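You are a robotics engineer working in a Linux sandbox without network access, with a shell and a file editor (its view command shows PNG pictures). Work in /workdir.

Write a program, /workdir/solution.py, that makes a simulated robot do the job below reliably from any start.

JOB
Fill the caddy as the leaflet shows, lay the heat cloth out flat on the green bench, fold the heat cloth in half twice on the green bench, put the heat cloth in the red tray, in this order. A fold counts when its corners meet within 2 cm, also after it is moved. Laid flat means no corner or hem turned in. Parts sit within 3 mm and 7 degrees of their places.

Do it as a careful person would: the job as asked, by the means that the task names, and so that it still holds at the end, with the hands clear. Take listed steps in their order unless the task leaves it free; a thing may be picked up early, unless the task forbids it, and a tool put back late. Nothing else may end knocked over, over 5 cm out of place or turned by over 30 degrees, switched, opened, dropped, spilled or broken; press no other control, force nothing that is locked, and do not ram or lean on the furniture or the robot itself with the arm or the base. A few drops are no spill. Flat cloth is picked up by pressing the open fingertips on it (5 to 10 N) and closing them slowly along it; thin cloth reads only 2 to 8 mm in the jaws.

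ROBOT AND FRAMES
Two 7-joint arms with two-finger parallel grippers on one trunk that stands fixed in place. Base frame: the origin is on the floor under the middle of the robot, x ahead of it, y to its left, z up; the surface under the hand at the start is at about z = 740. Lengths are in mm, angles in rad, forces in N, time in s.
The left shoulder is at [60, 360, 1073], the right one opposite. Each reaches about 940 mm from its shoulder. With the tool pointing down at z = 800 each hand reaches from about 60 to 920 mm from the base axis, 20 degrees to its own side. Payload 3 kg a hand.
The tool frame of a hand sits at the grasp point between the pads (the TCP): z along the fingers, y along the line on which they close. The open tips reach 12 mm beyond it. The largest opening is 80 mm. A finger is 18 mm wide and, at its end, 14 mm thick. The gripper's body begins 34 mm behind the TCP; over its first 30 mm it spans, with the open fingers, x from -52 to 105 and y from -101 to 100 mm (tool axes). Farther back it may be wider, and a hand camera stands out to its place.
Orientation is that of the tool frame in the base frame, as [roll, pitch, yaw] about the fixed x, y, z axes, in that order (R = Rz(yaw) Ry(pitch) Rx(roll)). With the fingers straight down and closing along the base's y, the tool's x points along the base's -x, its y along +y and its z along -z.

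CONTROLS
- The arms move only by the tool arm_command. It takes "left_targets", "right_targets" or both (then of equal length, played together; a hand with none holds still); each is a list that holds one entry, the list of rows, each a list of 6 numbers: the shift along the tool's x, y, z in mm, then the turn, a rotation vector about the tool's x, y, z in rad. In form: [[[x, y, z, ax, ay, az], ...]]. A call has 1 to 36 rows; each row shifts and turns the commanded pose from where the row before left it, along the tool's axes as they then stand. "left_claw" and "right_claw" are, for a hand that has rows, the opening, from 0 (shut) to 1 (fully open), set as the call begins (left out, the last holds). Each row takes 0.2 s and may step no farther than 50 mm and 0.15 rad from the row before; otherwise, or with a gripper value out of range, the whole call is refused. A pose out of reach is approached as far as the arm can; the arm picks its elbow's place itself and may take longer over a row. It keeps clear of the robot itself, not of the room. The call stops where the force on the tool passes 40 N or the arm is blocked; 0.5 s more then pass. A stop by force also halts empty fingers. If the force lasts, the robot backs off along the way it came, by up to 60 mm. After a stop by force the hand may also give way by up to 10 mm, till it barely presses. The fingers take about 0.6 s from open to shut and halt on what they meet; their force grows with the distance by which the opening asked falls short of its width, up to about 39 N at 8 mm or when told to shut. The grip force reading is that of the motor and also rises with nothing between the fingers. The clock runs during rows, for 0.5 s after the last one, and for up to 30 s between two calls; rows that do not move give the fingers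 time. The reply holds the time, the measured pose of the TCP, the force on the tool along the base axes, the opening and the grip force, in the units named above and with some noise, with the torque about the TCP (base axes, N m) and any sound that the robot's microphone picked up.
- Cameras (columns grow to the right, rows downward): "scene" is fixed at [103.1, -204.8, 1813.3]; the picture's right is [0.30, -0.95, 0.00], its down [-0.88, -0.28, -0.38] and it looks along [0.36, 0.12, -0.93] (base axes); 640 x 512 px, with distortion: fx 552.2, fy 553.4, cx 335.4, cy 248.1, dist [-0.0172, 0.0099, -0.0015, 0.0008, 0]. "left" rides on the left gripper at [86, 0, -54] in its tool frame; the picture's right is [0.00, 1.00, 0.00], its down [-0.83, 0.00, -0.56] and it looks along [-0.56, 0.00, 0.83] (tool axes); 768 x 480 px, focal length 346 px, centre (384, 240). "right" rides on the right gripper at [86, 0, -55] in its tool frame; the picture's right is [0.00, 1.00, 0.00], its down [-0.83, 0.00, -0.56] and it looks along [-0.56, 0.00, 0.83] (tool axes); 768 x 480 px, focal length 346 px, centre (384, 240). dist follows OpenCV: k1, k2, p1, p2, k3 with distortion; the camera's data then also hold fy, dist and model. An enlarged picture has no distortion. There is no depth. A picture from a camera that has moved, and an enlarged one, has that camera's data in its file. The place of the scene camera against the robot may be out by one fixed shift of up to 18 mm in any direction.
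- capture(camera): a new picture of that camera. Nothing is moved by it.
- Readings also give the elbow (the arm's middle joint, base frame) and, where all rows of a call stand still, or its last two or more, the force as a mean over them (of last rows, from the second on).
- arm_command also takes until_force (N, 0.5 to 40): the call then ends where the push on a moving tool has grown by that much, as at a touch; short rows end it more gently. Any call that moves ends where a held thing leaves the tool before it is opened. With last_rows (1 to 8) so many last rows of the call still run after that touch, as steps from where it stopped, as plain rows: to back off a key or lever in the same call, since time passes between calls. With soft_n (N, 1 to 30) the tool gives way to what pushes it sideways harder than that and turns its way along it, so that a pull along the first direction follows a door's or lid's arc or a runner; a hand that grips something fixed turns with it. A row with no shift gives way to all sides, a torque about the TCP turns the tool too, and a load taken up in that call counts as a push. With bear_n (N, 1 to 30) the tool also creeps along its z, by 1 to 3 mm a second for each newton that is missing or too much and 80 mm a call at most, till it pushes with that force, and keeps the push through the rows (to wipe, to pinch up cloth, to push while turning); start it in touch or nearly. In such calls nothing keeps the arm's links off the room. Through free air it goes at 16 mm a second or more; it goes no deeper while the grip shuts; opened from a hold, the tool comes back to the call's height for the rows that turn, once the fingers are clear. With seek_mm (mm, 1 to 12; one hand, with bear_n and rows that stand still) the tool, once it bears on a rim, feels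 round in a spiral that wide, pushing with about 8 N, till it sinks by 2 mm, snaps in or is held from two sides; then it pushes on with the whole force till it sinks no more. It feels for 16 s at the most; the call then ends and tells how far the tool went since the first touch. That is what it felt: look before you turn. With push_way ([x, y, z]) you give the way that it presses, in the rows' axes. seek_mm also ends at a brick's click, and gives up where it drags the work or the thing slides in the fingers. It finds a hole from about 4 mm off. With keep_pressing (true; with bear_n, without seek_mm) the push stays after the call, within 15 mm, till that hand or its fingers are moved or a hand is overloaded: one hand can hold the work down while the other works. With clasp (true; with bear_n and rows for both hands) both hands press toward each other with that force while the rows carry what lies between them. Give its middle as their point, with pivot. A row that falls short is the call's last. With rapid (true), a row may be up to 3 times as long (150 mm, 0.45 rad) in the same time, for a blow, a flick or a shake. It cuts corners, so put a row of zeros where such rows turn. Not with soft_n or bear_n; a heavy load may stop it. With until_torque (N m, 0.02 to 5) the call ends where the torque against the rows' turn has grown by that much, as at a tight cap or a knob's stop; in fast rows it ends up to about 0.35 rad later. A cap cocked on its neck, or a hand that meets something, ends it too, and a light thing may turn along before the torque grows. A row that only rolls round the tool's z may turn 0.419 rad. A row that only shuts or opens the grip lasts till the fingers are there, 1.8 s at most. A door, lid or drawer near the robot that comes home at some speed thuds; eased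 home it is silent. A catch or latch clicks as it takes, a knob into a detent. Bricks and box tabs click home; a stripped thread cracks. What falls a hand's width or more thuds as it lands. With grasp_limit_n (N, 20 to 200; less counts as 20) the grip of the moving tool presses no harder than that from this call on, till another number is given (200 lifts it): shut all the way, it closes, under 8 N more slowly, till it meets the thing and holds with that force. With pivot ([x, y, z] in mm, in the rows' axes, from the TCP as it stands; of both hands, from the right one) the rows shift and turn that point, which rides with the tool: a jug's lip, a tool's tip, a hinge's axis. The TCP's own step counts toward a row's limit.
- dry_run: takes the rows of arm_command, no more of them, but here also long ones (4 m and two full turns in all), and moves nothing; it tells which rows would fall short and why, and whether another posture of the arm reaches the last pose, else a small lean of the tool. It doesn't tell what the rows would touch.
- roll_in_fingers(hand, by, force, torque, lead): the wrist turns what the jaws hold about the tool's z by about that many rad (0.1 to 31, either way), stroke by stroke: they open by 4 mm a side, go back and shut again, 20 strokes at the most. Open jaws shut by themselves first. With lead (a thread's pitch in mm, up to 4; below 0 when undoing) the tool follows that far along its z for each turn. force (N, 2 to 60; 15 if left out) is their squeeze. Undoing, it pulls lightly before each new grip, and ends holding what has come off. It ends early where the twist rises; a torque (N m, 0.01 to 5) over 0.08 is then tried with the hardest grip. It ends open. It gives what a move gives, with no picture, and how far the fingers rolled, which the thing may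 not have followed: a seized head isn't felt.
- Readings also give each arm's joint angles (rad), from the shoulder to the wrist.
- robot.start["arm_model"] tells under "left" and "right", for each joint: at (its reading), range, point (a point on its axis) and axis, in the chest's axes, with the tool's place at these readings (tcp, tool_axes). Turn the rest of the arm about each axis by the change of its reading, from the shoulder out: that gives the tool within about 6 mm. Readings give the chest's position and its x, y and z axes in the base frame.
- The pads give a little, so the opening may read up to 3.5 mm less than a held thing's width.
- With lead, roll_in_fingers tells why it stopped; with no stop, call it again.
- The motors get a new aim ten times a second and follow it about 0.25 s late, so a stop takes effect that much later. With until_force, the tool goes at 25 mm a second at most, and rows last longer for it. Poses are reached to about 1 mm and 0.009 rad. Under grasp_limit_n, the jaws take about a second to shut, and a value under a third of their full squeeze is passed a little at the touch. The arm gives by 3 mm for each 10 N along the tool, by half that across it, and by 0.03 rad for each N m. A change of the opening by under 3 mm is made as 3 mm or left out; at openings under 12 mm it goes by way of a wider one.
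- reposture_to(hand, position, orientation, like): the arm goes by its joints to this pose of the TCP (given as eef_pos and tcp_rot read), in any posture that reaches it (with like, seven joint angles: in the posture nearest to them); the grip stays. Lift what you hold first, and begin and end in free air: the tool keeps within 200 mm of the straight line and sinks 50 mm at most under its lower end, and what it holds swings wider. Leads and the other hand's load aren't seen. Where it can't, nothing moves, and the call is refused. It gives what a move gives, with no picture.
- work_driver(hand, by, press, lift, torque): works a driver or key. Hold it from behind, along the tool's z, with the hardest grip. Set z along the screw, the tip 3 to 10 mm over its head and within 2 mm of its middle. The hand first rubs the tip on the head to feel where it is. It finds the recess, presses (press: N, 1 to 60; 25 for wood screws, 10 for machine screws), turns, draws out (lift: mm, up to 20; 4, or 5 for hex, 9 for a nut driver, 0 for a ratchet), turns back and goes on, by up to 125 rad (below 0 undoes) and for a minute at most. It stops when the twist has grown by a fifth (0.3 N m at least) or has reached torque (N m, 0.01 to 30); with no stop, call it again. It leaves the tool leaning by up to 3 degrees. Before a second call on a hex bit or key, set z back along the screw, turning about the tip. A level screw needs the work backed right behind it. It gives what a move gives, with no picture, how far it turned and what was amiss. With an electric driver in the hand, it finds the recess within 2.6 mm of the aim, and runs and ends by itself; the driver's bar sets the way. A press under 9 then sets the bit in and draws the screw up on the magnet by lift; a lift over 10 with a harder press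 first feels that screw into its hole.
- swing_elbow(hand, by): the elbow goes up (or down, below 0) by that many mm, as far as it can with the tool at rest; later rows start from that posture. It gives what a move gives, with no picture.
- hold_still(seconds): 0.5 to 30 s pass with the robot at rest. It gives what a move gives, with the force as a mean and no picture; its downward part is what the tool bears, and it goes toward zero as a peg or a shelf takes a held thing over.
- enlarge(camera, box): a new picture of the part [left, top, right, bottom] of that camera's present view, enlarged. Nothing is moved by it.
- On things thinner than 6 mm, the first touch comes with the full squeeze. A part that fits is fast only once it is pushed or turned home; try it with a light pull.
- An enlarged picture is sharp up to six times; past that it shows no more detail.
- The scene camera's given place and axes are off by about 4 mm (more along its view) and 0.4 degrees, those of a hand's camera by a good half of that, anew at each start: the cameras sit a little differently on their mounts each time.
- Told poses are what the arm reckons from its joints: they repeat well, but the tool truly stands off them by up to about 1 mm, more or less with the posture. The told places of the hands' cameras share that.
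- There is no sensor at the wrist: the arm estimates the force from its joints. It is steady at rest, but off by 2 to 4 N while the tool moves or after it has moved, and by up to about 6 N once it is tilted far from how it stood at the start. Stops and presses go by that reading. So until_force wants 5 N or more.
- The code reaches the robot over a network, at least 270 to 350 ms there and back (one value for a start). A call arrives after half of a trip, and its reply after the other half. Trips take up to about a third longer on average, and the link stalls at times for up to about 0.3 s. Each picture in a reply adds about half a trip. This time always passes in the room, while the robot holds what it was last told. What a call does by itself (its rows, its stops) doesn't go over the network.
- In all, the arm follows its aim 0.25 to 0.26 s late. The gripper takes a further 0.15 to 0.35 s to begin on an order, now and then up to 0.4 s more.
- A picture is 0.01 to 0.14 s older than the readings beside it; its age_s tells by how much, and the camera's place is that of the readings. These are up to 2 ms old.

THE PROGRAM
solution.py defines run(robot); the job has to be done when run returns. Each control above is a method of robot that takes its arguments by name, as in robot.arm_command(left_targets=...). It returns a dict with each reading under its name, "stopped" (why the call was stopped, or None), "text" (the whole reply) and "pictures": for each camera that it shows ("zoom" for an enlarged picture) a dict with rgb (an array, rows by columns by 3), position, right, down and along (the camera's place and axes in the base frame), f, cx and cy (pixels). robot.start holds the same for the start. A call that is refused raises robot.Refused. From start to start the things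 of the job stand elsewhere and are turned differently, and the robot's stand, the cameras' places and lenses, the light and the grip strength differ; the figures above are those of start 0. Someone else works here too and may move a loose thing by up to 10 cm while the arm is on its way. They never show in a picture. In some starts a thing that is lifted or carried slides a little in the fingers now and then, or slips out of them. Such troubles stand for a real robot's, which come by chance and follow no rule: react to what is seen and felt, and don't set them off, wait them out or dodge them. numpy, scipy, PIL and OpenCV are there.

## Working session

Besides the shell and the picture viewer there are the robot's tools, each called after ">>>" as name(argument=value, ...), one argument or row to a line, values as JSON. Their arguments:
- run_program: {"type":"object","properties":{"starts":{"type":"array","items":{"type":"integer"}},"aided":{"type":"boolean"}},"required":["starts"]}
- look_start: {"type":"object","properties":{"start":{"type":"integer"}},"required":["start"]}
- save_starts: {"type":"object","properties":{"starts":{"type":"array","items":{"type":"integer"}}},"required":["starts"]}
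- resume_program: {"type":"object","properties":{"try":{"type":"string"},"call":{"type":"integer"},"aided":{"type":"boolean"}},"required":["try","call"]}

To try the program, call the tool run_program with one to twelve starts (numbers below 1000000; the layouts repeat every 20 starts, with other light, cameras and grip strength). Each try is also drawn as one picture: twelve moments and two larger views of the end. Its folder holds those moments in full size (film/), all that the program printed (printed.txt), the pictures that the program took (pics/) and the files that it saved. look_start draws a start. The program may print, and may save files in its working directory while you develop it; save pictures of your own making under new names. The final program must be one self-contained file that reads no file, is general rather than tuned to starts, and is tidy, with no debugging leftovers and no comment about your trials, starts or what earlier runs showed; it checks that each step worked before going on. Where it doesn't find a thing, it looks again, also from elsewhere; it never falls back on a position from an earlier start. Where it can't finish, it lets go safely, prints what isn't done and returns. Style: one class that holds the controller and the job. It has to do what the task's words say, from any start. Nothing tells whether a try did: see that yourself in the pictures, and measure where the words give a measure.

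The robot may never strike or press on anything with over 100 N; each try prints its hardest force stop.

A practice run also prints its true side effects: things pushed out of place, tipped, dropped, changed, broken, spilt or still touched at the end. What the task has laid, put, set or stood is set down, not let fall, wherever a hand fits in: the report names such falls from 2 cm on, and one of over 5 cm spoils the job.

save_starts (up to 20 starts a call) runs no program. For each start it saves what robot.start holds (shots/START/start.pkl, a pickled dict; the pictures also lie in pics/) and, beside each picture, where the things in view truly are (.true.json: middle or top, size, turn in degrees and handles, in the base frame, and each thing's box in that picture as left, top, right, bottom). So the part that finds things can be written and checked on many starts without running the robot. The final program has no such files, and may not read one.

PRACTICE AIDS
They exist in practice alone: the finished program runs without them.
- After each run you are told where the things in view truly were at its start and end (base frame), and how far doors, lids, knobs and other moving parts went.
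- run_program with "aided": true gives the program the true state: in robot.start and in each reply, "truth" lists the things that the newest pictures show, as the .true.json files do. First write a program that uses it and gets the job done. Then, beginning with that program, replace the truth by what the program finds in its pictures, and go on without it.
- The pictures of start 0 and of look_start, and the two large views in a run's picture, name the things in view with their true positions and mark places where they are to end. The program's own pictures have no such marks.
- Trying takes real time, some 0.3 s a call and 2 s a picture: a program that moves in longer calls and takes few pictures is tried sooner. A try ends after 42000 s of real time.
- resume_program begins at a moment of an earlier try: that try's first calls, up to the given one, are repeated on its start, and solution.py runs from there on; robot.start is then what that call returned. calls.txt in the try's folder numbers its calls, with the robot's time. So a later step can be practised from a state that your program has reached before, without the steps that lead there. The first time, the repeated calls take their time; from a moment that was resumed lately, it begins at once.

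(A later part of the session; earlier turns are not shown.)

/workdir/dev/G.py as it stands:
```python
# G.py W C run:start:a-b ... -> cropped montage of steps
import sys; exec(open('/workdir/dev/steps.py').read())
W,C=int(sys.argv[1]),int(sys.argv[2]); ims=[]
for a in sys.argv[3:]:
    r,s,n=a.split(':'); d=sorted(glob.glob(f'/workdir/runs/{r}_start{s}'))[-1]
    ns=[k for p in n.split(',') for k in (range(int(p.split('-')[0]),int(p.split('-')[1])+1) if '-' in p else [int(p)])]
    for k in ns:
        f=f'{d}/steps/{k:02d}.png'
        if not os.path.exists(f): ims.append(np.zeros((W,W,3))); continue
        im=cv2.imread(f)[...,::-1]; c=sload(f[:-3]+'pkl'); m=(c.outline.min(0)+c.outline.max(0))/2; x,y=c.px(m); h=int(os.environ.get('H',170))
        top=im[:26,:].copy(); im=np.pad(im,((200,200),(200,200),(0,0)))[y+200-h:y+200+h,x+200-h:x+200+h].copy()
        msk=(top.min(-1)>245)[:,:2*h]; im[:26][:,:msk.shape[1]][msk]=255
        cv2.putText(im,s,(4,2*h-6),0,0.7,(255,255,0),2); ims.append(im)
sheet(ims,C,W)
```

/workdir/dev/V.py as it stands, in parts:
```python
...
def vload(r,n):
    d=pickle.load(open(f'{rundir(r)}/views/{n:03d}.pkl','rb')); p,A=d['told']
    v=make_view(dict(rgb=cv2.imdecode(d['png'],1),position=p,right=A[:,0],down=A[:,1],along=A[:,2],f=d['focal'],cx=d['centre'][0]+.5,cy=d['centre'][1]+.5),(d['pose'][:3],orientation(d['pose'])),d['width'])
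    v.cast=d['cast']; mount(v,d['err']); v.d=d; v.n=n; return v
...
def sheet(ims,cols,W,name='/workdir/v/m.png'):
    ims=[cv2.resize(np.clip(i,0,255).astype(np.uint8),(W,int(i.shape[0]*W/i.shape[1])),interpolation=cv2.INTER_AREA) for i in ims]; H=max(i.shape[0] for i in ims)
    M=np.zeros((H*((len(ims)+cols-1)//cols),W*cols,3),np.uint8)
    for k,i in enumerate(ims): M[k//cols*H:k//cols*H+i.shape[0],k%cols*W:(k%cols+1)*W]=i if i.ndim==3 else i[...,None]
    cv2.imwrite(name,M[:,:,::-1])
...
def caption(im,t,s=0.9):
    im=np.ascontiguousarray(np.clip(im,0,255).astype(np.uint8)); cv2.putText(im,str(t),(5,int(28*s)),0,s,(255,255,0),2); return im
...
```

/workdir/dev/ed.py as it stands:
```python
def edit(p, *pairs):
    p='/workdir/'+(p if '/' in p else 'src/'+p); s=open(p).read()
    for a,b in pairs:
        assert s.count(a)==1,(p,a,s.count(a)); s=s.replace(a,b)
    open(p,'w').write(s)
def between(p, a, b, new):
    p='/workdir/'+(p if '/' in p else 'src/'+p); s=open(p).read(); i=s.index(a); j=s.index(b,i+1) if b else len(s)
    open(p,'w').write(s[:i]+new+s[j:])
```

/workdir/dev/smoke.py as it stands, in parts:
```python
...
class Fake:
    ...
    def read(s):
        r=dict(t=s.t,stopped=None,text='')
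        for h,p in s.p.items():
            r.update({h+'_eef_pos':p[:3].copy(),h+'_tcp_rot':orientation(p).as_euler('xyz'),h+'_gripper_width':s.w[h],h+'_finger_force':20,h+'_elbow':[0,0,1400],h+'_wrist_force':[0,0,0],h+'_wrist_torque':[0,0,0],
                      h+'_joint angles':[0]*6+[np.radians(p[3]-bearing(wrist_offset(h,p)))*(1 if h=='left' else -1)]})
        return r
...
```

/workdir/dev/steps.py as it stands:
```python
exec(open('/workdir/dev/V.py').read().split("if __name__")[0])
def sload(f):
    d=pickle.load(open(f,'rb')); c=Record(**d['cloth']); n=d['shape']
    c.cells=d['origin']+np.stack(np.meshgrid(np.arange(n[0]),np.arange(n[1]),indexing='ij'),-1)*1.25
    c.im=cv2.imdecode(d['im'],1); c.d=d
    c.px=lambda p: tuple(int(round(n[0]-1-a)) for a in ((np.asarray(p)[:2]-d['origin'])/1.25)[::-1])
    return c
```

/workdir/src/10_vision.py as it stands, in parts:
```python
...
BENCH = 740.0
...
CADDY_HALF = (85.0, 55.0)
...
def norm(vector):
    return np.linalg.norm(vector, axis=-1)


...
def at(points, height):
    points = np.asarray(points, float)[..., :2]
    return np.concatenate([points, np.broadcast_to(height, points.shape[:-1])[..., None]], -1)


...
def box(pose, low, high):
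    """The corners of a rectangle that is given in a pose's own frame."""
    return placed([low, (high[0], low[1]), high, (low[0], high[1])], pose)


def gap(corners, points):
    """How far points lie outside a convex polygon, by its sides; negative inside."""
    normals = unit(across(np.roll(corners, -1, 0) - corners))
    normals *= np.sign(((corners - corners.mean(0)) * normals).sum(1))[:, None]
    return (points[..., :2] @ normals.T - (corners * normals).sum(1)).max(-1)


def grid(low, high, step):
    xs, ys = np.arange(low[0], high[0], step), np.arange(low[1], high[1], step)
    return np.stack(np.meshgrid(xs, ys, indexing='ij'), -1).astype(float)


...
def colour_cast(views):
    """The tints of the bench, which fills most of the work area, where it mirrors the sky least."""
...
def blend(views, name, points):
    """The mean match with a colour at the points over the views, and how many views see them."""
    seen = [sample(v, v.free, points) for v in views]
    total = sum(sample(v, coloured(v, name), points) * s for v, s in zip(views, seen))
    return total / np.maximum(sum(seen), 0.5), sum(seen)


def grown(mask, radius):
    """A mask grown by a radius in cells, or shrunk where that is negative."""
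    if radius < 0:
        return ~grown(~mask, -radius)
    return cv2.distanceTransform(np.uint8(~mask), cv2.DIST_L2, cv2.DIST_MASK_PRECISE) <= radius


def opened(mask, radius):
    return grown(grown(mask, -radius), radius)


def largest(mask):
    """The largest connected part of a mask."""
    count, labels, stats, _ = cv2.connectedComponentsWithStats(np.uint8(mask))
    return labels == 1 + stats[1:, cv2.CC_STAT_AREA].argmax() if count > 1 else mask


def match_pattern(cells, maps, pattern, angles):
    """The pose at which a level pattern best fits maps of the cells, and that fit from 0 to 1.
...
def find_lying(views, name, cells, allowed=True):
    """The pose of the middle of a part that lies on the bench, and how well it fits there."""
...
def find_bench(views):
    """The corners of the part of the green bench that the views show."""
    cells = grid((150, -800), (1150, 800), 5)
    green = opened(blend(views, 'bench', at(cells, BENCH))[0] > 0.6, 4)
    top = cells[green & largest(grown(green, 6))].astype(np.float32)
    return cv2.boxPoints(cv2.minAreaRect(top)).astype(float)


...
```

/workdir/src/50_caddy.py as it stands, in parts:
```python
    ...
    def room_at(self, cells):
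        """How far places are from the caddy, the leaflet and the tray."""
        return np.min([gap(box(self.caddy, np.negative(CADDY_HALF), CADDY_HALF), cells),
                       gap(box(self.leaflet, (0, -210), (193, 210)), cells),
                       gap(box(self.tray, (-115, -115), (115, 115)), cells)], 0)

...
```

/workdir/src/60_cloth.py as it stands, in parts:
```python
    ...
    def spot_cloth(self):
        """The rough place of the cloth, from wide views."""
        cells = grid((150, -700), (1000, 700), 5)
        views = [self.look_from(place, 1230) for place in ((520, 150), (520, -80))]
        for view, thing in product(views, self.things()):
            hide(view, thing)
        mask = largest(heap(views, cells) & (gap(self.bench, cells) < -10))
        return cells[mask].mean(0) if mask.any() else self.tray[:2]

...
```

```bash
cd /workdir; cat src/50_caddy.py
```

```text
    # ------------------------------------------------------------ filling the caddy

    def survey(self, shift=0.0):
        """Views of the whole work area, with the bench, the leaflet, the tray and the caddy found in them."""
        views = [self.look_from((x - shift / 2, y + shift), 1230, pitch) for x, y, pitch in (
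            (450, -20, 34), (450, 250, 34), (450, 520, 34), (570, 540, 15), (570, 300, 15), (570, 60, 15))]
        self.cameras['left'].cast = colour_cast(views)
        for view in views:
            view.cast = self.cameras['left'].cast
        self.bench = find_bench(views)
        self.leaflet = find_leaflet(views, self.bench)
        self.tray = find_tray(views, self.bench)
        self.parking['right'][1] = max(self.tray[1] - 60, -480)
        self.caddy, _ = find_caddy(views, self.bench, (220, -250), (900, 720))
        cells = grid((200, -300), (900, 700), 10).reshape(-1, 2)
        self.covered = cells[blend(views, 'bench', at(cells, BENCH))[0] < 0.3]
        return views

    def calibrate_camera(self):
        """Use the caddy as a target, to learn how the left camera truly sits on its mount."""
        views = []
        for yaw, side, height in ((0, -90, 1040), (0, 50, 930), (-90, 0, 930), (-180, 0, 930)):
            self.reach('left', tool_pose(placed((-25, side), (*self.caddy[:2], yaw)), height, yaw), 930, opening=80)
            views.append(self.look('left', at(self.caddy, CADDY_TOP), 90))
        fit = calibrate(views, self.caddy)
        if fit is None:
            return None
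        self.cameras['left'].error, self.caddy = fit
        return dot_colours(views, self.caddy)

    def room_at(self, cells):
        """How far places are from the caddy, the leaflet and the tray."""
        return np.min([gap(box(self.caddy, np.negative(CADDY_HALF), CADDY_HALF), cells),
                       gap(box(self.leaflet, (0, -210), (193, 210)), cells),
                       gap(box(self.tray, (-115, -115), (115, 115)), cells)], 0)

    def find_loose(self, views, names):
        """Find the named parts where they stand on the bench."""
        cells = grid((200, -400), (900, 720), 2.5).reshape(-1, 2)
        cells = cells[(gap(self.bench, cells) < 0) & (self.room_at(cells) > 8)]
        for view in views:
            mount(view, self.cameras['left'].error)
        self.loose = [Record(name=name, pose=pose, sure=score > 0.5 and not self.failed_at(pose))
                      for name in dict.fromkeys(names)
                      for pose, score in find_parts(views, name, cells, names.count(name)) if score > 0.28]

    def failed_at(self, pose):
        """Whether a close look or a grip has already failed at about this place or tool pose."""
        return any(len(other) == len(pose) and norm((other - pose)[[0, 1, *range(3, len(pose))]]) < 30 for other in self.failures)

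    def hole_pose(self, hole):
        return np.append(placed(hole, self.caddy), self.caddy[2])

    def fill_caddy(self):
        """Tubes by the dots at their holes, then the candles, the block and the glue."""
        for shift in (0, 50, -50):
            views = self.survey(shift)
            colours = self.calibrate_camera()
            if colours:
                break
        else:
            raise Unfinished('the caddy was not found')
        places = dict(zip(colours, TUBE_HOLES))
        waiting = [Record(name=name, hole=hole, step=step, failures=0) for name, hole, step in zip(
            TUBE_COLOURS + ('candle', 'candle', 'block', 'glue'),
            [places[colour] for colour in TUBE_COLOURS] + CANDLE_HOLES + [BLOCK_HOLE, GLUE_HOLE],
            (1, 1, 1, 1, 2, 2, 3, 4))]
        self.find_loose(views, [slot.name for slot in waiting])
        while waiting:
            slot = min(waiting, key=lambda slot: (slot.step, slot.failures // 3))
            if self.seat_part(slot):
                waiting.remove(slot)
                self.seated.append(slot)
                waiting = waiting or self.empty_slots()
                if len(self.loose) >= len(waiting):
                    continue
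            slot.failures += 1
            if slot.failures > 8:
                raise Unfinished(f'the {slot.name} part could not be put in the caddy')
            views = self.survey(40 * (slot.failures % 3 - 1))
            self.find_loose(views, [slot.name for slot in waiting])
            if slot in waiting and not any(part.sure for part in self.loose if part.name == slot.name):
                self.right_part(views, slot.name)

    def empty_slots(self):
        """Look down on the caddy, and give back the slots in which no part shows."""
        self.loose, empty = [], self.seated
        for shift in ((0, 0), (-50, 40), (-50, -40)):
            views = [self.look_from(self.caddy[:2] + shift, 1200, target=at(self.caddy, CADDY_TOP + 50), half=110)]
            empty = [slot for slot in empty if top_shows(views, slot.name, self.hole_pose(slot.hole), HOLE_FLOOR) < 0.3]
            if not empty:
                break
        self.seated = [slot for slot in self.seated if slot not in empty]
        return empty

    def seat_part(self, slot):
        """Take a part to its hole, by way of a free spot on the bench if one grip will not do."""
        parts = [part for part in self.loose if part.name == slot.name]
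        if not parts:
            return False
        part = max(parts, key=lambda part: (
            part.sure, clearance(tool_pose(part.pose, 810), 30, self.obstacles(part))[0]))
        plan = self.plan_transfer(part, self.hole_pose(slot.hole), HOLE_FLOOR)
        if plan is None and self.move_aside(part):
            plan = self.plan_transfer(part, self.hole_pose(slot.hole), HOLE_FLOOR)
        if not (plan and self.pick_part(part, plan)):
            return False
        if self.insert_part(part, plan, slot.hole):
            return True
        if self.holds(part):
            self.set_down(part, plan.place[4])
        return False

    def free_spots(self):
        """Poses on the bench, in easy reach and clear of everything, turned as the caddy is; the best first."""
        cells = grid((250, -200), (750, 700), 20).reshape(-1, 2)
        cells = cells[np.abs(norm(cells - SHOULDERS['left'][:2]) - 480) < 100]
        room = np.minimum(KDTree(np.vstack([self.obstacles()[:, :2], self.covered])).query(cells)[0],
                          -gap(self.bench, cells))
        order = np.argsort(0.05 * norm(cells - self.caddy[:2]) - np.minimum(room, 140))
        return at(cells[order[room[order] >= min(room.max(), 70)]], self.caddy[2])

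    def plan_transfer(self, part, goal, floor):
        """The best way to take a part to a goal that the arm can follow, or None."""
        for plan in plan_transfers(part.name, part.pose, goal, floor, self.obstacles(part)):
            path = np.vstack([self.way('left', self.pose('left'), plan.pick, 930),
                              self.way('left', plan.pick, plan.place, plan.carry)])
            if self.can_follow({'left': path}):
                return plan
        return None

    def move_aside(self, part):
        """Stand a part on a free spot."""
        plan = self.plan_transfer(part, self.free_spots()[0], BENCH)
        return bool(plan) and self.pick_part(part, plan) and self.set_down(part, plan.place[4])

    def pick_part(self, part, plan):
        """Look closely at a standing part and grip it."""
        kind = PARTS[part.name]
        above = raised(plan.pick, max(895, BENCH + kind.height + 65))
        for stand in (above, within_reach('left', above[None] + (0, 0, 30, np.sign(-40 - above[3]) * 50, 0, 0))[0]):
            self.reach('left', stand, 930, 2 * kind.radius + 14)
            pose, sure = fit_part(self.look('left', at(part.pose, BENCH + kind.height / 2), 70), part.name, part.pose)
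            self.note('fit', part.name, pose, sure)
            if sure > 0.52:
                yaw = plan.pick[3] + (wrap(pose[2] - plan.pick[3], 90) if kind.square else 0)
                grip = tool_pose(pose[:2] + heading(yaw) * plan.shift, plan.pick[2], yaw, plan.pick[4])
                return self.move({'left': raised(grip, above[2] - 10)}) and self.take(part, grip, at(pose, BENCH))
        self.failures.append(part.pose)
        return False

    def take(self, part, grip, foot):
        """Come down on a part and grip it. Notes where its foot then is in the tool's frame."""
        opening = self.width('left')
        if not self.move({'left': grip}, step=22, rest=1):
            return False
        self.grip(['left'], 0)
        if not self.holds(part):
            self.grip(['left'], opening)
            return False
        tcp, turn = self.tool('left')
        part.foot = turn.inv().apply(foot - tcp) * (1, 0, 1)
        self.held, self.loose = part, [other for other in self.loose if other is not part]
        return True

    def holds(self, part):
        return abs(self.width('left') - 2 * PARTS[part.name].radius + 1) < 3

    def foot(self, part):
        """Where the foot of the held part is."""
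        tcp, turn = self.tool('left')
        return tcp + turn.apply(part.foot)

    def carry(self, part, place, height, pose):
        """Bring the held part over a place. False if it is no longer in the fingers."""
        goal = pose_with(part.foot, at(place, height), pose)
        self.travel('left', goal, goal[2] - height + CARRY)
        return self.holds(part)

    def lower(self, part, place, height, pose):
        """Lower the foot of the held part toward a place and height, till it touches."""
        self.move({'left': pose_with(part.foot, at(place, height), pose)}, step=5, until_force=6)
        self.note('depth', self.foot(part)[2], self.force('left'), self.width('left'))

    def let_go(self, middle):
        """Let a part go and rise over its middle, with the fingers as wide as its neighbours allow."""
        pose, width, points = np.r_[middle[:2], self.pose('left')[2:]], self.width('left'), self.obstacles()
        for rise in (0, 16):
            opening = width + next((more for more in (16, 12, 8) if clearance(
                pose + (0, 0, rise, 0, 0, 0), width + more, points[points[:, 2] > CADDY_TOP])[0] > 1.5), 5)
            if opening > self.width('left') + 3.5:
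                self.grip(['left'], opening)
            self.move({'left': pose + np.outer((rise, rise + 16), (0, 0, 1, 0, 0, 0))}, step=6)
        self.move({'left': raised(pose, 930)}, step=22)

    def set_down(self, part, pitch, lying=None):
        """Put the held part on a free spot of the bench, with the hand at a pitch.

        A part that lies, at the given angle to the hand, is laid so that it can be stood up from there.
        """
        def options():
            for spot in self.free_spots()[:60:3]:
                height = pose_with(part.foot, at(spot, BENCH), tool_pose(spot, 0, 0, pitch))[2]
                poses, room, cost = grip_options(part.name, spot, height, pitch, 0, 40, points)
                twist = np.abs(poses[:, 3] - bearing(spot[:2] - SHOULDERS['left'][:2]) + 75)
                order = np.argsort(cost - np.minimum(room, 30) + 0.05 * twist)
                for pose in poses[order[room[order] > 8]][::1 if PARTS[part.name].square else 4][:6]:
                    if lying is None or any(plan.upright for plan in plan_rightings(
                            part.name, np.append(spot[:2], wrap(pose[3] + lying)), points, [0])):
                        if self.can_follow({'left': self.way('left', now, pose, height - BENCH + CARRY)}):
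                            yield spot, pose

        points, now = self.obstacles(), self.pose('left')
        spot, pose = next(options(), (self.free_spots()[0], now))
        if not self.carry(part, spot, BENCH + 30, pose):
            return False
        self.lower(part, spot, BENCH - 10, pose)
        part.pose, part.sure = np.append(self.foot(part)[:2], spot[2]), True
        self.let_go(self.pose('left'))
        if lying is None and abs(pose[4] - pitch) < 5:
            self.loose.append(part)
        return True

    def right_part(self, views, name):
        """Look for a part that lies on the bench, and stand it up."""
        doubtful = [part for part in self.loose if part.name == name]
        self.loose = [part for part in self.loose if part.name != name]
        cells = grid((200, -120), (900, 720), 3)
        allowed = (gap(self.bench, cells) < 0) & (self.room_at(cells) > 3) & ~heap(views, cells)
        for part in self.loose:
            allowed &= (norm(cells - part.pose[:2]) > 25) | (not part.sure)
        for _ in range(3):
            part = Record(name=name, pose=find_lying(views, name, cells, allowed)[0])
            allowed &= norm(cells - part.pose[:2]) > 45
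            for _ in range(4):
                part.pose = self.inspect_lying(name, part.pose)
                if part.pose is None:
                    break
                if self.handle_lying(part):
                    return
        self.loose += doubtful

    def inspect_lying(self, name, rough):
        """The pose of a lying part from close above, or None if it is not there."""
        yaw = bearing(rough[:2] - SHOULDERS['left'][:2])
        try:
            view = self.look_from(rough, 1100, yaw=yaw, target=at(rough, BENCH), half=110)
        except Unfinished:
            return None
        cells = grid(rough[:2] - 100, rough[:2] + 100, 1.5)
        pose, score = find_lying([view], name, cells, (self.room_at(cells) > 3) & ~heap([view], cells))
        self.note('lying', name, pose, score)
        return top_forward(view, name, pose) if score > 0.38 else None

    def handle_lying(self, part):
        """Stand a lying part up (then True), or else make room around it."""
        for plan in plan_rightings(part.name, part.pose, self.obstacles()):
            if not self.failed_at(plan.pick) and self.can_follow({'left': self.way('left', self.pose('left'), plan.pick, 960)}):
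                self.note('righting', plan)
                if (self.travel('left', raised(plan.pick, 900), 960, plan.opening)
                        and self.take(part, plan.pick, plan.foot)):
                    return self.set_down(part, plan.pitch, None if plan.upright else -plan.turn) and plan.upright
                self.failures.append(plan.pick)
                self.reset_posture('left')
                return False
        near = [other for other in self.loose if norm(other.pose[:2] - part.pose[:2]) < 150]
        if near:
            self.move_aside(min(near, key=lambda other: norm(other.pose[:2] - part.pose[:2])))
        return False

    def refit_caddy(self, part):
        """Measure the caddy again, with a part in the hand. False if it was not where it had been."""
        def view_of(half):
            view = self.look('left', at(self.caddy, CADDY_TOP), half)
            hide(view, self.foot(part) + list(product((-17, 17), (-17, 17), (-15, PARTS[part.name].height))))
            return view

        view = view_of(100)
        for slot in self.seated:
            hide(view, part_points(slot.name, self.hole_pose(slot.hole), HOLE_FLOOR))
        pose, share = fit_outline([view], caddy_outline, self.caddy, (6, 4, 2, 1.2), True)
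        self.note('caddy', pose - self.caddy, share)
        if share > 0.55:
            self.caddy = pose
            return True
        self.move({'left': within_reach('left', raised([self.pose('left')], 1120))}, rest=1)
        self.caddy, _ = find_caddy([view_of(500)], self.bench, self.caddy[:2] - 240, self.caddy[:2] + 240)
        return False

    def insert_part(self, part, plan, hole):
        """Carry the held part over its hole, aim, and lower it till it stands in it."""
        planned = self.caddy[2]
        for _ in range(3):
            back = heading(plan.place[3]) * min(plan.place[4], 0) * 4  # keeps the caddy in view
            if not self.carry(part, self.hole_pose(hole)[:2] + back, CARRY, plan.place):
                return False
            if self.refit_caddy(part):
                break
        else:
            return False
        pose = plan.place + (0, 0, 0, wrap(self.caddy[2] - planned), 0, 0)
        place = self.hole_pose(hole)
        if not (self.move({'left': [pose_with(part.foot, at(place, height), pose)
                                    for height in (CARRY, CADDY_TOP + 30)]}, step=22)
                and self.move({'left': pose_with(part.foot, at(place, CADDY_TOP + 18), pose)}, step=6, rest=1)):
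            return False
        middle = pose_with(part.foot, at(place, CADDY_TOP), pose)
        for seek in (3, 6, 0):
            self.lower(part, place, HOLE_FLOOR + (plan.drop or -5), pose)
            held = self.holds(part)
            if not held or self.foot(part)[2] < CADDY_TOP - 6:
                self.let_go(middle)
                return held or self.is_seated(part.name, hole)
            if seek:
                down = orientation(pose).inv().apply(-UP).tolist()
                self.grip(['left'], 0, rows=3, bear_n=8, seek_mm=seek, push_way=down)
                place = self.foot(part)
        return False

    def is_seated(self, name, hole):
        """Whether the hand's camera, from where it is, shows the part standing on the hole's floor."""
        pose = self.hole_pose(hole)
        view = self.look('left', at(pose, HOLE_FLOOR + PARTS[name].height / 2), 80)
        fit, sure = fit_part(view, name, pose, HOLE_FLOOR)
        self.note('seated', name, fit - pose, sure)
        return sure > 0.45 and norm(fit[:2] - pose[:2]) < 3
```

```bash
cd /workdir; cat src/10_vision.py
```

```text
"""Fill the stringer caddy, spread the heat cloth, fold it twice and put it in the red tray.

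Lengths are in mm and angles in degrees, in the robot's base frame, unless said otherwise.
"""
import re
from contextlib import suppress
from itertools import combinations, islice, product
from types import SimpleNamespace as Record

import cv2
import numpy as np
from scipy.ndimage import binary_fill_holes, map_coordinates, minimum_filter1d
from scipy.optimize import least_squares
from scipy.spatial import KDTree
from scipy.spatial.transform import Rotation

BENCH = 740.0
UP = np.array([0.0, 0.0, 1.0])

# The caddy in its own frame: x along the rows, y toward the row of tubes.
CADDY_HALF = (85.0, 55.0)
CADDY_TOP = BENCH + 34
HOLE_FLOOR = BENCH + 8
TUBE_HOLES = [(-63.0, 28.0), (-21.0, 28.0), (21.0, 28.0), (63.0, 28.0)]
DOTS = [(x, 7.0) for x, _ in TUBE_HOLES]
CANDLE_HOLES = [(-60.0, -28.0), (-20.0, -28.0)]
BLOCK_HOLE = (19.0, -28.0)
GLUE_HOLE = (60.0, -28.0)
HOLE_RADII = [11.9] * 4 + [9.7, 9.7, 14.0, 14.9]
TUBE_COLOURS = ('red', 'black', 'blue', 'green')

# Per kind of part: the band of heights that shows its colour, and the heights to grip it at.
TUBE = Record(radius=11.1, height=114.0, band=(101.5, 113.2), grips=(90, 100, 108), square=False)
PARTS = {
    **{colour: TUBE for colour in TUBE_COLOURS},
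    'candle': Record(radius=9.0, height=85.0, band=(0.0, 74.8), grips=(58, 65, 72), square=False),
    'block': Record(radius=12.8, height=50.0, band=(0.3, 49.6), grips=(43, 46, 50), square=True),
    'glue': Record(radius=13.8, height=88.0, band=(0.0, 62.0), grips=(57, 61, 65), square=False),
}

# Ranges of log(red/green), log(blue/green) and log(green), each relative to the bench's own.
COLOURS = {
    'red': ((0.7, 9), (-0.17, 0.5), (-9, 9)),
    'black': ((0.02, 0.4), (0.05, 0.48), (-9, -0.15)),
    'blue': ((-0.5, 0.15), (0.48, 9), (-9, 9)),
    'green': ((-9, 0.02), (-9, -0.27), (-9, 9)),
    'candle': ((0.06, 0.36), (0.01, 0.38), (-0.6, 9)),
    'block': ((0.14, 0.45), (-0.25, 0.2), (-0.85, 9)),
    'glue': ((-9, -0.05), (0.38, 9), (-9, 9)),
    'wood': ((0.35, 0.75), (-0.42, -0.07), (-0.4, 9)),
    'paper': ((0.12, 0.38), (0.0, 0.28), (-0.45, 9)),
    'cloth': ((0.14, 0.62), (-0.35, 0.3), (-9, 9)),
    'bench': ((-0.22, 0.1), (-0.15, 0.27), (-9, 9)),
}
PALE = ('block', 'candle', 'cloth', 'paper')  # these turn white in strong light


# ---------------------------------------------------------------- geometry

def heading(angle):
    """Level unit vector(s) at the given angle from the x axis."""
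    a = np.radians(angle)
    return np.stack([np.cos(a), np.sin(a)], -1)


def bearing(vector):
    return np.degrees(np.arctan2(vector[1], vector[0]))


def wrap(angle, period=360):
    return (angle + period / 2) % period - period / 2


def norm(vector):
    return np.linalg.norm(vector, axis=-1)


def unit(vector):
    return vector / np.maximum(norm(vector), 1e-9)[..., None]


def across(vector):
    """The level vector turned a quarter turn to the left."""
    return np.stack([-vector[..., 1], vector[..., 0]], -1)


def turned(points, angle):
    points = np.asarray(points, float)
    cos, sin = heading(angle)
    return points * cos + across(points) * sin


def placed(points, pose):
    """Points of a thing's own frame in the base frame, for its pose (x, y, angle)."""
    return turned(points, pose[2]) + np.asarray(pose[:2])


def at(points, height):
    points = np.asarray(points, float)[..., :2]
    return np.concatenate([points, np.broadcast_to(height, points.shape[:-1])[..., None]], -1)


def ring(radius, count=32, square=False):
    """Points on a circle or on a square (radius: a half side or two), and their outward normals."""
    if not square:
        normals = heading(np.arange(count) * 360 / count)
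        return normals * radius, normals
    normals = np.repeat(heading(np.arange(4) * 90), count // 4, 0)
    along = np.tile(np.linspace(-0.85, 0.85, count // 4), 4)[:, None]
    return (normals + across(normals) * along) * radius, normals


def box(pose, low, high):
    """The corners of a rectangle that is given in a pose's own frame."""
    return placed([low, (high[0], low[1]), high, (low[0], high[1])], pose)


def gap(corners, points):
    """How far points lie outside a convex polygon, by its sides; negative inside."""
    normals = unit(across(np.roll(corners, -1, 0) - corners))
    normals *= np.sign(((corners - corners.mean(0)) * normals).sum(1))[:, None]
    return (points[..., :2] @ normals.T - (corners * normals).sum(1)).max(-1)


def grid(low, high, step):
    xs, ys = np.arange(low[0], high[0], step), np.arange(low[1], high[1], step)
    return np.stack(np.meshgrid(xs, ys, indexing='ij'), -1).astype(float)


# ---------------------------------------------------------------- pictures

def tints(rgb):
    """Per pixel: log(red/green), log(blue/green) and log(green)."""
    log = np.log(cv2.GaussianBlur(rgb, (0, 0), 0.8) + 6)
    return np.dstack([log[..., 0] - log[..., 1], log[..., 2] - log[..., 1], log[..., 1]])


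def make_view(picture, tool, opening):
    """A picture with its camera, and a mask of the pixels that the hand's own fingers leave free."""
    rgb = picture['rgb'].astype(np.float32)
    axes = np.stack([picture['right'], picture['down'], picture['along']], 1).astype(float)
    view = Record(rgb=rgb, tints=tints(rgb), told=(np.array(picture['position'], float), axes),
                  focal=picture['f'], centre=np.array([picture['cx'], picture['cy']]) - 0.5,
                  free=np.ones(rgb.shape[:2], np.float32), cast=None, maps={})
    mount(view, np.zeros(6))
    section = [(-3, 15), (17, 15), (17, -7), (29, -23), (29, -40), (8, -40), (-3, -7)]
    for side in (-1, 1):
        finger = [(x, side * (opening / 2 + y), z) for x in (-13, 13) for y, z in section]
        hide(view, tool[0] + tool[1].apply(finger))
    return view


def hide(view, points):
    """Leave the part of a picture that a convex thing covers out of all measuring."""
    if ((points - view.position) @ view.axes[:, 2]).min() > 5:
        cv2.fillConvexPoly(view.free, cv2.convexHull(project(view, points).astype(np.int32)), 0)


def mount(view, error):
    """Set the camera's place from the told one and its mounting error (shift in mm, turn in rad)."""
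    position, axes = view.told
    view.position = position + axes @ error[:3]
    view.axes = axes @ Rotation.from_rotvec(error[3:]).as_matrix()


def project(view, points):
    local = (points - view.position) @ view.axes
    return view.centre + view.focal * local[..., :2] / np.maximum(local[..., 2:], 1.0)


def unproject(view, pixels, height):
    """Where the rays through the pixels meet the level plane at that height."""
    rays = at((pixels - view.centre) / view.focal, 1.0) @ view.axes.T
    reach = (height - view.position[2]) / np.minimum(rays[..., 2], -1e-3)
    return view.position[:2] + rays[..., :2] * reach[..., None]


def sample(view, image, points):
    """The image's values at points of the room; zero outside the picture."""
    pixels = project(view, points).astype(np.float32).reshape(-1, 2)
    padded = np.concatenate([pixels, np.zeros((-len(pixels) % 1024, 2), np.float32)])
    values = cv2.remap(image, padded.reshape(-1, 1024, 2), None, cv2.INTER_LINEAR)
    return values.reshape(len(padded), -1)[:len(pixels)].reshape(points.shape[:-1] + image.shape[2:])


def colour_cast(views):
    """The tints of the bench, which fills most of the work area, where it mirrors the sky least."""
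    area = at(grid((380, -250), (700, 500), 6), BENCH)
    seen = np.concatenate([sample(v, v.tints, area)[sample(v, v.free, area) > 0.99] for v in views])
    rough = np.median(seen[seen[:, 0] < np.percentile(seen[:, 0], 40)], 0)
    seen = seen[(np.abs(seen - rough) < (0.15, 0.3, 9)).all(1)]
    return np.median(seen[seen[:, 1] < np.percentile(seen[:, 1], 30)], 0)


def coloured(view, name):
    """Per pixel, from 0 to 1, how well it has the named colour."""
    if name not in view.maps:
        low, high = np.array(COLOURS[name]).T
        relative = view.tints - view.cast
        inside = np.minimum(relative - low, high - relative) / (0.06, 0.06, 0.2) + 0.5
        red, green, blue = np.moveaxis(view.rgb, -1, 0)
        glare = (green > 249) & (red >= blue if name == 'green' else (red > 249) & (name in PALE))
        view.maps[name] = np.clip(inside.min(-1), glare, 1).astype(np.float32)
    return view.maps[name]


def blend(views, name, points):
    """The mean match with a colour at the points over the views, and how many views see them."""
    seen = [sample(v, v.free, points) for v in views]
    total = sum(sample(v, coloured(v, name), points) * s for v, s in zip(views, seen))
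    return total / np.maximum(sum(seen), 0.5), sum(seen)


def grown(mask, radius):
    """A mask grown by a radius in cells, or shrunk where that is negative."""
    if radius < 0:
        return ~grown(~mask, -radius)
    return cv2.distanceTransform(np.uint8(~mask), cv2.DIST_L2, cv2.DIST_MASK_PRECISE) <= radius


def opened(mask, radius):
    return grown(grown(mask, -radius), radius)


def largest(mask):
    """The largest connected part of a mask."""
    count, labels, stats, _ = cv2.connectedComponentsWithStats(np.uint8(mask))
    return labels == 1 + stats[1:, cv2.CC_STAT_AREA].argmax() if count > 1 else mask


def match_pattern(cells, maps, pattern, angles):
    """The pose at which a level pattern best fits maps of the cells, and that fit from 0 to 1.

    For points of its own frame, the pattern gives one set of weights, for or against, for each map.
    """
    step = cells[1, 0, 0] - cells[0, 0, 0]
    count = int(230 / step)
    patch = grid((-count, -count), (count + 1, count + 1), 1) * step
    best = (None, -1.0)
    for angle in angles:
        scores = 1
        for values, weights in zip(maps, pattern(turned(patch, -angle))):
            kernel = (weights / np.abs(weights).sum()).astype(np.float32)
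            scores *= 0.5 + cv2.filter2D(np.float32(values - 0.5), -1, kernel, borderType=cv2.BORDER_CONSTANT)
        if scores.max() > best[1]:
            best = (np.append(cells.reshape(-1, 2)[scores.argmax()], angle), float(scores.max()))
    return best


def match_colour(views, name, heights, weights, cells, angles, bench):
    """The pose on the bench at which a level pattern of weights best fits a colour seen at all heights."""
    blends = [blend(views, name, at(cells, height)) for height in heights]
    colour = np.min([np.where(seen > 0.5, match, 0.5) for match, seen in blends], 0) * (gap(bench, cells) < -10)
    return match_pattern(cells, [colour], lambda points: [weights(points)], angles)[0]


def find_edges(view, points, normals, reach, darker=False):
    """Along each level normal, the offset of the strongest edge within reach, and its strength."""
    pixel = np.median(norm(points - view.position)) / view.focal
    step = max(pixel / 2, reach / 24)
    offsets = np.arange(-int(reach / step) - 3, int(reach / step) + 4) * step
    line = points[:, None] + at(normals, 0.0)[:, None] * offsets[:, None]
    colours = cv2.GaussianBlur(sample(view, view.rgb, line), (0, 1), 1.5)
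    change = (colours[:, 4:] - colours[:, :-4]) / (colours.mean((1, 2))[:, None, None] + 20)
    strength = norm(change) + (0 if darker else 2 * norm(change - change.mean(-1, keepdims=True)))
    if darker:
        strength *= change.sum(-1) < 0
    rows, peak = np.arange(len(points)), 1 + strength[:, 1:-1].argmax(1)
    before, top, after = (strength[rows, peak + i] for i in (-1, 0, 1))
    shift = np.clip((after - before) / (2 * (2 * top - before - after) + 1e-9), -1, 1)
    usable = (sample(view, view.free, line).min(1) > 0.99) & (top >= np.maximum(before, after))
    return offsets[peak + 2] + shift * step, top * usable


def fit_outline(views, outline, pose, reaches, darker=False):
    """Move a pose till outline(view, pose) lies on edges. Also gives the seen share that does."""
    pose = np.array(pose, float)
    for reach in reaches:
        rows, offsets, weights = [], [], []
        for view in views:
            points, normals = outline(view, pose)
            offset, strength = find_edges(view, points, normals, reach, darker)
            lever = np.radians((across(points[:, :2] - pose[:2]) * normals).sum(1))
            rows.append(np.column_stack([normals, lever]))
            offsets.append(offset)
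            weights.append(np.clip(strength / 0.15 - 0.3, 0, 1))
        rows, offsets, weights = map(np.concatenate, (rows, offsets, weights))
        change = np.zeros(3)
        for width in np.geomspace(reach, reach / 6, 6):
            robust = weights / (1 + ((offsets - rows @ change) / width) ** 2) ** 2
            change = np.linalg.solve((rows.T * robust) @ rows + 1e-3 * np.eye(3), (rows.T * robust) @ offsets)
        pose += change
    seen = sum(sample(view, view.free, outline(view, pose)[0]).sum() for view in views)
    on_edge = (weights > 0.3) & (np.abs(offsets - rows @ change) < reach / 2)
    return pose, float(on_edge.sum() / max(seen, len(on_edge) / 4))


# ---------------------------------------------------------------- the caddy and the parts

def caddy_outline(_, pose):
    """The edges of the caddy's top face, with normals that point away from the bare wood."""
    rings = [ring(np.array(CADDY_HALF), 64, square=True)]
    centres = TUBE_HOLES + CANDLE_HOLES + [BLOCK_HOLE, GLUE_HOLE] + DOTS
    for centre, radius in zip(centres, HOLE_RADII + [4.5] * 4):
        points, normals = ring(radius, 24 if radius > 5 else 12, square=centre == BLOCK_HOLE)
        rings.append((points + centre, -normals))
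    points, normals = (np.concatenate(each) for each in zip(*rings))
    return at(placed(points, pose), CADDY_TOP), turned(normals, pose[2])


def caddy_weights(points):
    outside = (np.abs(points) - CADDY_HALF).max(-1)
    weights = 1.0 * (outside < 0) - 1.0 * ((outside >= 0) & (outside < 12))
    for centre, radius in zip(TUBE_HOLES + CANDLE_HOLES + [BLOCK_HOLE, GLUE_HOLE], HOLE_RADII):
        weights[norm(points - centre) < radius] = -2
    return weights


def find_caddy(views, bench, low, high):
    """The caddy's pose within an area, and the share of its edges that is seen there."""
    rough = match_colour(views, 'wood', [CADDY_TOP], caddy_weights, grid(low, high, 3), range(0, 360, 6), bench)
    fits = [fit_outline(views, caddy_outline, rough + offset, (7, 5, 3, 2), True)
            for offset in product((0, -10, 10), (0, -10, 10), (0, 180))]
    return max(fits, key=lambda fit: fit[1])


def calibrate(views, pose):
    """The camera's mounting error and the caddy's pose from close views of the caddy, or None."""
    def misfit(values):
        points, normals = caddy_outline(None, values[6:9])
        points = points[:, :2] + values[9] * normals  # blur makes the bright wood look a little wider
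        errors = [values[:6] / (1, 1, 2, 0.0017, 0.0017, 0.0017)]  # the mount is never far out
        for view, (pixels, good) in zip(views, edges):
            mount(view, values[:6])
            errors.append(((unproject(view, pixels, CADDY_TOP) - points) * normals).sum(1)[good])
        return np.concatenate(errors)

    values = np.r_[np.zeros(6), pose, 0]
    for reach, limit in ((4.0, 4.0), (2.0, 1.5), (2.0, 0.8)):
        edges = []
        for view in views:
            mount(view, values[:6])
            points, normals = caddy_outline(view, fit_outline([view], caddy_outline, pose, (8, 5, 3, 2), True)[0])
            offset, strength = find_edges(view, points, normals, reach, True)
            good = (strength > 0.1) & (np.abs(offset) < limit)
            edges.append((project(view, points + at(normals, 0.0) * offset[:, None]), good))
        values = least_squares(misfit, values, x_scale=[1] * 3 + [0.003] * 3 + [1] * 4).x
    sound = np.mean([good for _, good in edges]) > 0.6 and np.median(np.abs(misfit(values))) < 0.3
    return (values[:6], values[6:9]) if sound else None


def dot_colours(views, pose):
    """The colour of the dot beside each tube hole."""
    points = at(placed(DOTS, pose), CADDY_TOP)
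    red, blue, green = (blend(views, name, points)[0] for name in ('red', 'blue', 'green'))
    names = ['black'] * 4
    for name, match in (('red', red), ('blue', blue), ('green', green)):
        names[int(match.argmax())] = name
    return names


def part_outline(view, part, places, angle=0.0, foot=BENCH):
    """The outline of the coloured band of upright parts as a view sees it: points and normals."""
    places = np.asarray(places, float)[..., None, :]
    points, normals = (turned(each, angle) for each in ring(part.radius, 24, part.square))
    away = unit(places - view.position[:2])
    low, high = foot + np.array(part.band)
    heights = np.where((normals * (places + points - view.position[:2])).sum(-1) > 0, high, low)
    rims = at(places + points, heights)
    normals = np.broadcast_to(normals, rims.shape[:-1] + (2,))
    if part.square or high - low < 20:
        return rims, normals
    sides = np.concatenate([across(away)] * 4 + [-across(away)] * 4, -2)
    flanks = at(places + sides * part.radius, np.tile(np.linspace(low, high, 6)[1:5], 2))
    return np.concatenate([rims, flanks], -2), np.concatenate([normals, sides], -2)


def part_scores(views, name, places, angle=0.0, foot=BENCH):
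    """For each place, from about 0 to 1, how well the views agree that the part stands there."""
    total = count = 0
    for view in views:
        points, normals = part_outline(view, PARTS[name], places, angle, foot)
        margin = np.clip(2.5 * norm(points[0, 0] - view.position) / view.focal, 1.5, 3.5)
        inner, outer = (points + at(normals, 0.0) * offset for offset in (-margin, margin))
        seen = sample(view, view.free, outer) * sample(view, view.free, inner)
        step = norm((sample(view, view.tints, inner) - sample(view, view.tints, outer)) / (0.12, 0.12, 0.45))
        inside, outside = (sample(view, coloured(view, name), each) for each in (inner, outer))
        if name == 'glue':  # its nozzle and label are white
            inside = np.maximum(inside, 0.6 * sample(view, coloured(view, 'candle'), inner))
        total = total + inside * (1 - 0.5 * outside) * np.minimum(step, 1) * seen
        count = count + seen
    support = total / np.maximum(count, min(len(views), 2) * 0.8)
    weakest = support[..., :24].reshape(-1, 4, 6).mean(-1).min(-1)
    return 0.6 * support.mean(-1) + 0.4 * weakest


def find_parts(views, name, places, count=1, apart=22, foot=BENCH):
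    """The likeliest of the places for an upright part, as (pose, score), best first."""
    part = PARTS[name]
    for share, probes in ((0.1, 2), (0.35, 6)):
        rim = at(places[:, None] + ring(part.radius - 3.5, probes)[0], foot + part.band[1])
        places = places[blend(views, name, rim)[0].mean(-1) > share] if len(places) else places
    if not len(places):
        return []
    angles = np.arange(0, 90, 10) if part.square else [0]
    scores = np.array([part_scores(views, name, places, angle, foot) for angle in angles])
    if name in ('block', 'candle') and apart > part.radius:  # folds of the cloth can look like these
        around = at(places[:, None] + ring(part.radius + 14, 12)[0], foot + part.band[1])
        scores *= 1 - 0.7 * blend(views, 'cloth', around)[0].mean(-1)
    found = []
    for _ in range(count):
        turn, index = np.unravel_index(scores.argmax(), scores.shape)
        found.append((np.append(places[index], angles[turn]), float(scores[turn, index])))
        scores[:, norm(places - places[index]) < apart] = 0
    return found


def fit_part(view, name, pose, foot=BENCH):
    """The exact pose of a part near a rough one, and from 0 to 1 how sure that is."""
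    def outline(seen_from, trial):
        return part_outline(seen_from, PARTS[name], trial[:2], trial[2], foot)

    found = find_parts([view], name, grid(pose[:2] - 9, pose[:2] + 9.5, 1).reshape(-1, 2), 3, 4, foot)
    fits = [fit_outline([view], outline, rough, (3, 2, 1.2)) for rough in [pose] + [each for each, _ in found]]
    return max(((fit, 0.6 * share + 0.4 * part_scores([view], name, fit[None, :2], fit[2], foot)[0])
                for fit, share in fits), key=lambda fit: fit[1])


def top_shows(views, name, pose, foot):
    """From 0 to 1, how well the top of an upright part has its colour."""
    rim = placed(ring(PARTS[name].radius - 4, 8)[0], pose)
    return blend(views, name, at(rim, foot + PARTS[name].band[1]))[0].mean()


def find_lying(views, name, cells, allowed=True):
    """The pose of the middle of a part that lies on the bench, and how well it fits there."""
    part = PARTS[name]
    half = np.array([part.band[1] / 2, part.radius])
    points = at(cells, BENCH + part.radius)
    colour, stands_out = blend(views, name, points)[0], 1 - blend(views, 'bench', points)[0]

    def pattern(local):
        outside = (np.abs(local) - half).max(-1)
        band = (outside < -1) & (local[..., 0] > part.band[0] - half[0])
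        return 1.0 * (outside < -1), -1.0 * ((outside > 2) & (outside < 9)), 1.0 * band

    def outline(_, pose):
        rim, normals = ring(half, 48, square=True)
        return at(placed(rim, pose), BENCH + part.radius), turned(normals, pose[2])

    pose, score = match_pattern(cells, [stands_out, stands_out, colour * allowed], pattern, range(0, 360, 6))
    return fit_outline(views, outline, pose, (4, 3, 2))[0], score


def top_forward(view, name, pose):
    """The pose of a lying part, turned so that it points from its foot to its cap, wick or nozzle."""
    part = PARTS[name]

    def top_likeness(trial):
        patch = grid((-24, -15), (14, 15.1), 0.5) + (part.band[1] / 2, 0)
        colours = sample(view, np.log(view.rgb + 10), at(placed(patch, trial), BENCH + part.radius))
        if part is TUBE:  # the cap ends in a step of colour
            profile = colours[:, 14:47].mean(1)
            return norm(profile[20:38] - profile[14:32]).max()
        profile, side = colours[53:61].mean(0), 7 if name == 'candle' else 22
        return max(min(norm(profile[i] - profile[i - side]), norm(profile[i] - profile[i + side]))
                   for i in range(26, 35))

    return max((pose, pose + (0, 0, 180)), key=top_likeness)


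def find_leaflet(views, bench):
    """The middle of the leaflet's front foot, with the direction in which it leans back."""
    def weights(points):
        depth, side = points[..., 0], np.abs(points[..., 1])
        foot, before = (depth > 0) & (depth < 12), (depth < 0) & (depth > -14)
        return 1.0 * (foot & (side < 205)) - (before & (side < 225)) - 2 * (foot & (side > 215))
    cells = grid((450, -450), (1000, 800), 4)
    return match_colour(views, 'paper', [BENCH + 3], weights, cells, range(-40, 41, 2), bench)


def find_tray(views, bench):
    def weights(points):
        outside = np.abs(points).max(-1) - 115
        return 1.0 * ((outside < 0) & (outside > -30)) - ((outside >= 0) & (outside < 20))
    cells = grid((200, -750), (900, 100), 3)
    return match_colour(views, 'red', [BENCH + 2, BENCH + 30], weights, cells, range(-44, 46, 2), bench)


def find_bench(views):
    """The corners of the part of the green bench that the views show."""
    cells = grid((150, -800), (1150, 800), 5)
    green = opened(blend(views, 'bench', at(cells, BENCH))[0] > 0.6, 4)
    top = cells[green & largest(grown(green, 6))].astype(np.float32)
    return cv2.boxPoints(cv2.minAreaRect(top)).astype(float)


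def heap(views, cells):
    """The cells that the cloth covers: its colour, over more room than any part takes."""
    step = cells[1, 0, 0] - cells[0, 0, 0]
    return grown(opened(blend(views, 'cloth', at(cells, BENCH + 10))[0] > 0.5, 24 / step), 12 / step)
```

```bash
cd /workdir; python - <<'E'
exec(open('/workdir/dev/V.py').read().split("if __name__")[0])
r='152_start304'
V=[vload(r,n) for n in range(20,40)]
V=[v for v in V if 222<v.d['t']<254]
print([v.n for v in V])
ims=[]
for v in V:
    im=caption(v.rgb,v.n); 
    ims.append(im)
sheet(ims,3,520)
E
```

```text
[24, 25, 26, 27, 28, 29]
```

View /workdir/v/m.png

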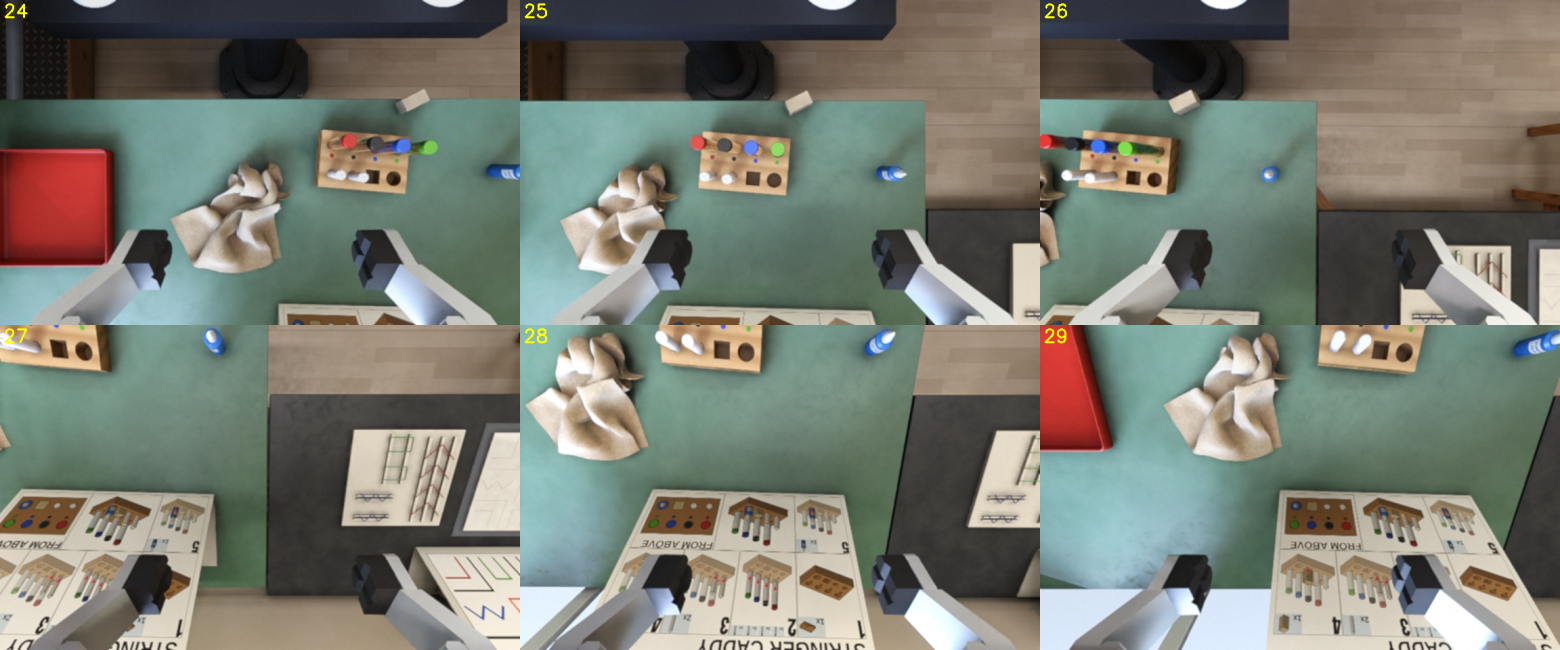

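```bash
cd /workdir; python - <<'E'
exec(open('/workdir/dev/ed.py').read())
edit('10_vision.py',('''def find_lying(views, name, cells, allowed=True):
    """The pose of the middle of a part that lies on the bench, and how well it fits there."""''','''def find_lying(views, name, cells, allowed, bench):
    """The pose of the middle of a part that lies on the bench, maybe partly over its edge, and how well it fits there."""'''),
('''    pose, score = match_pattern(cells, [stands_out, stands_out, colour * allowed], pattern, range(0, 360, 6))
''','''    inside = gap(bench, cells) < -3
    pose, score = match_pattern(cells, [stands_out, stands_out * inside, colour * allowed * inside], pattern, range(0, 360, 6))
'''),
('''def heap(views, cells):''','''def heap(views, cells, bench):'''),
('''    return grown(opened(blend(views, 'cloth', at(cells, BENCH + 10))[0] > 0.5, 24 / step), 12 / step)''',
'''    mask = (blend(views, 'cloth', at(cells, BENCH + 10))[0] > 0.5) & (gap(bench, cells) < 0)
    return grown(opened(mask, 24 / step), 12 / step)'''))
edit('50_caddy.py',('''(gap(self.bench, cells) < 0) & (self.room_at(cells) > 3) & ~heap(views, cells)''','''(self.room_at(cells) > 3) & ~heap(views, cells, self.bench)'''),
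('find_lying(views, name, cells, allowed)','find_lying(views, name, cells, allowed, self.bench)'),
('''        pose, score = find_lying([view], name, cells, (self.room_at(cells) > 3) & ~heap([view], cells))''','''        allowed = (self.room_at(cells) > 3) & ~heap([view], cells, self.bench)
        pose, score = find_lying([view], name, cells, allowed, self.bench)'''))
edit('60_cloth.py',('largest(heap(views, cells) & (gap(self.bench, cells) < -10))','largest(heap(views, cells, self.bench))'))
E
python - <<'E'
exec(open('/workdir/dev/V.py').read().split("if __name__")[0])
r='152_start304'
V=[vload(r,n) for n in range(24,30)]
c=colour_cast(V)
for v in V: v.cast=c
b=find_bench(V); print(b)
k=V[0].d['known']
cells=grid((200,-120),(900,720),3)
room=np.min([gap(box(k['caddy'],np.negative(CADDY_HALF),CADDY_HALF),cells),gap(box(k['leaflet'],(0,-210),(193,210)),cells)],0)
al=(room>3)&~heap(V,cells,b)
for i in range(3):
    p,s=find_lying(V,'block',cells,al,b); print(p,s); al&=norm(cells-p[:2])>45
cells=grid((230,190),(430,390),1.5)
print(find_lying(V[1:2],'block',cells,~heap(V[1:2],cells,b),b))
E
```

```text
[[ 320. -600.]
 [1020. -600.]
 [1020.  555.]
 [ 320.  555.]]
[332.65 281.07 102.45] 0.7803419828414917
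[873.63 -47.55 147.18] 0.2334735244512558
[888.2  522.87  39.39] 0.1825111359357834
(array([328.14, 287.65, 114.47]), 0.7799805998802185)
```

```bash
cd /workdir; H=200 python dev/G.py 260 6 152:302:3-20 152:313:1-18
```

```text
(no output)
```

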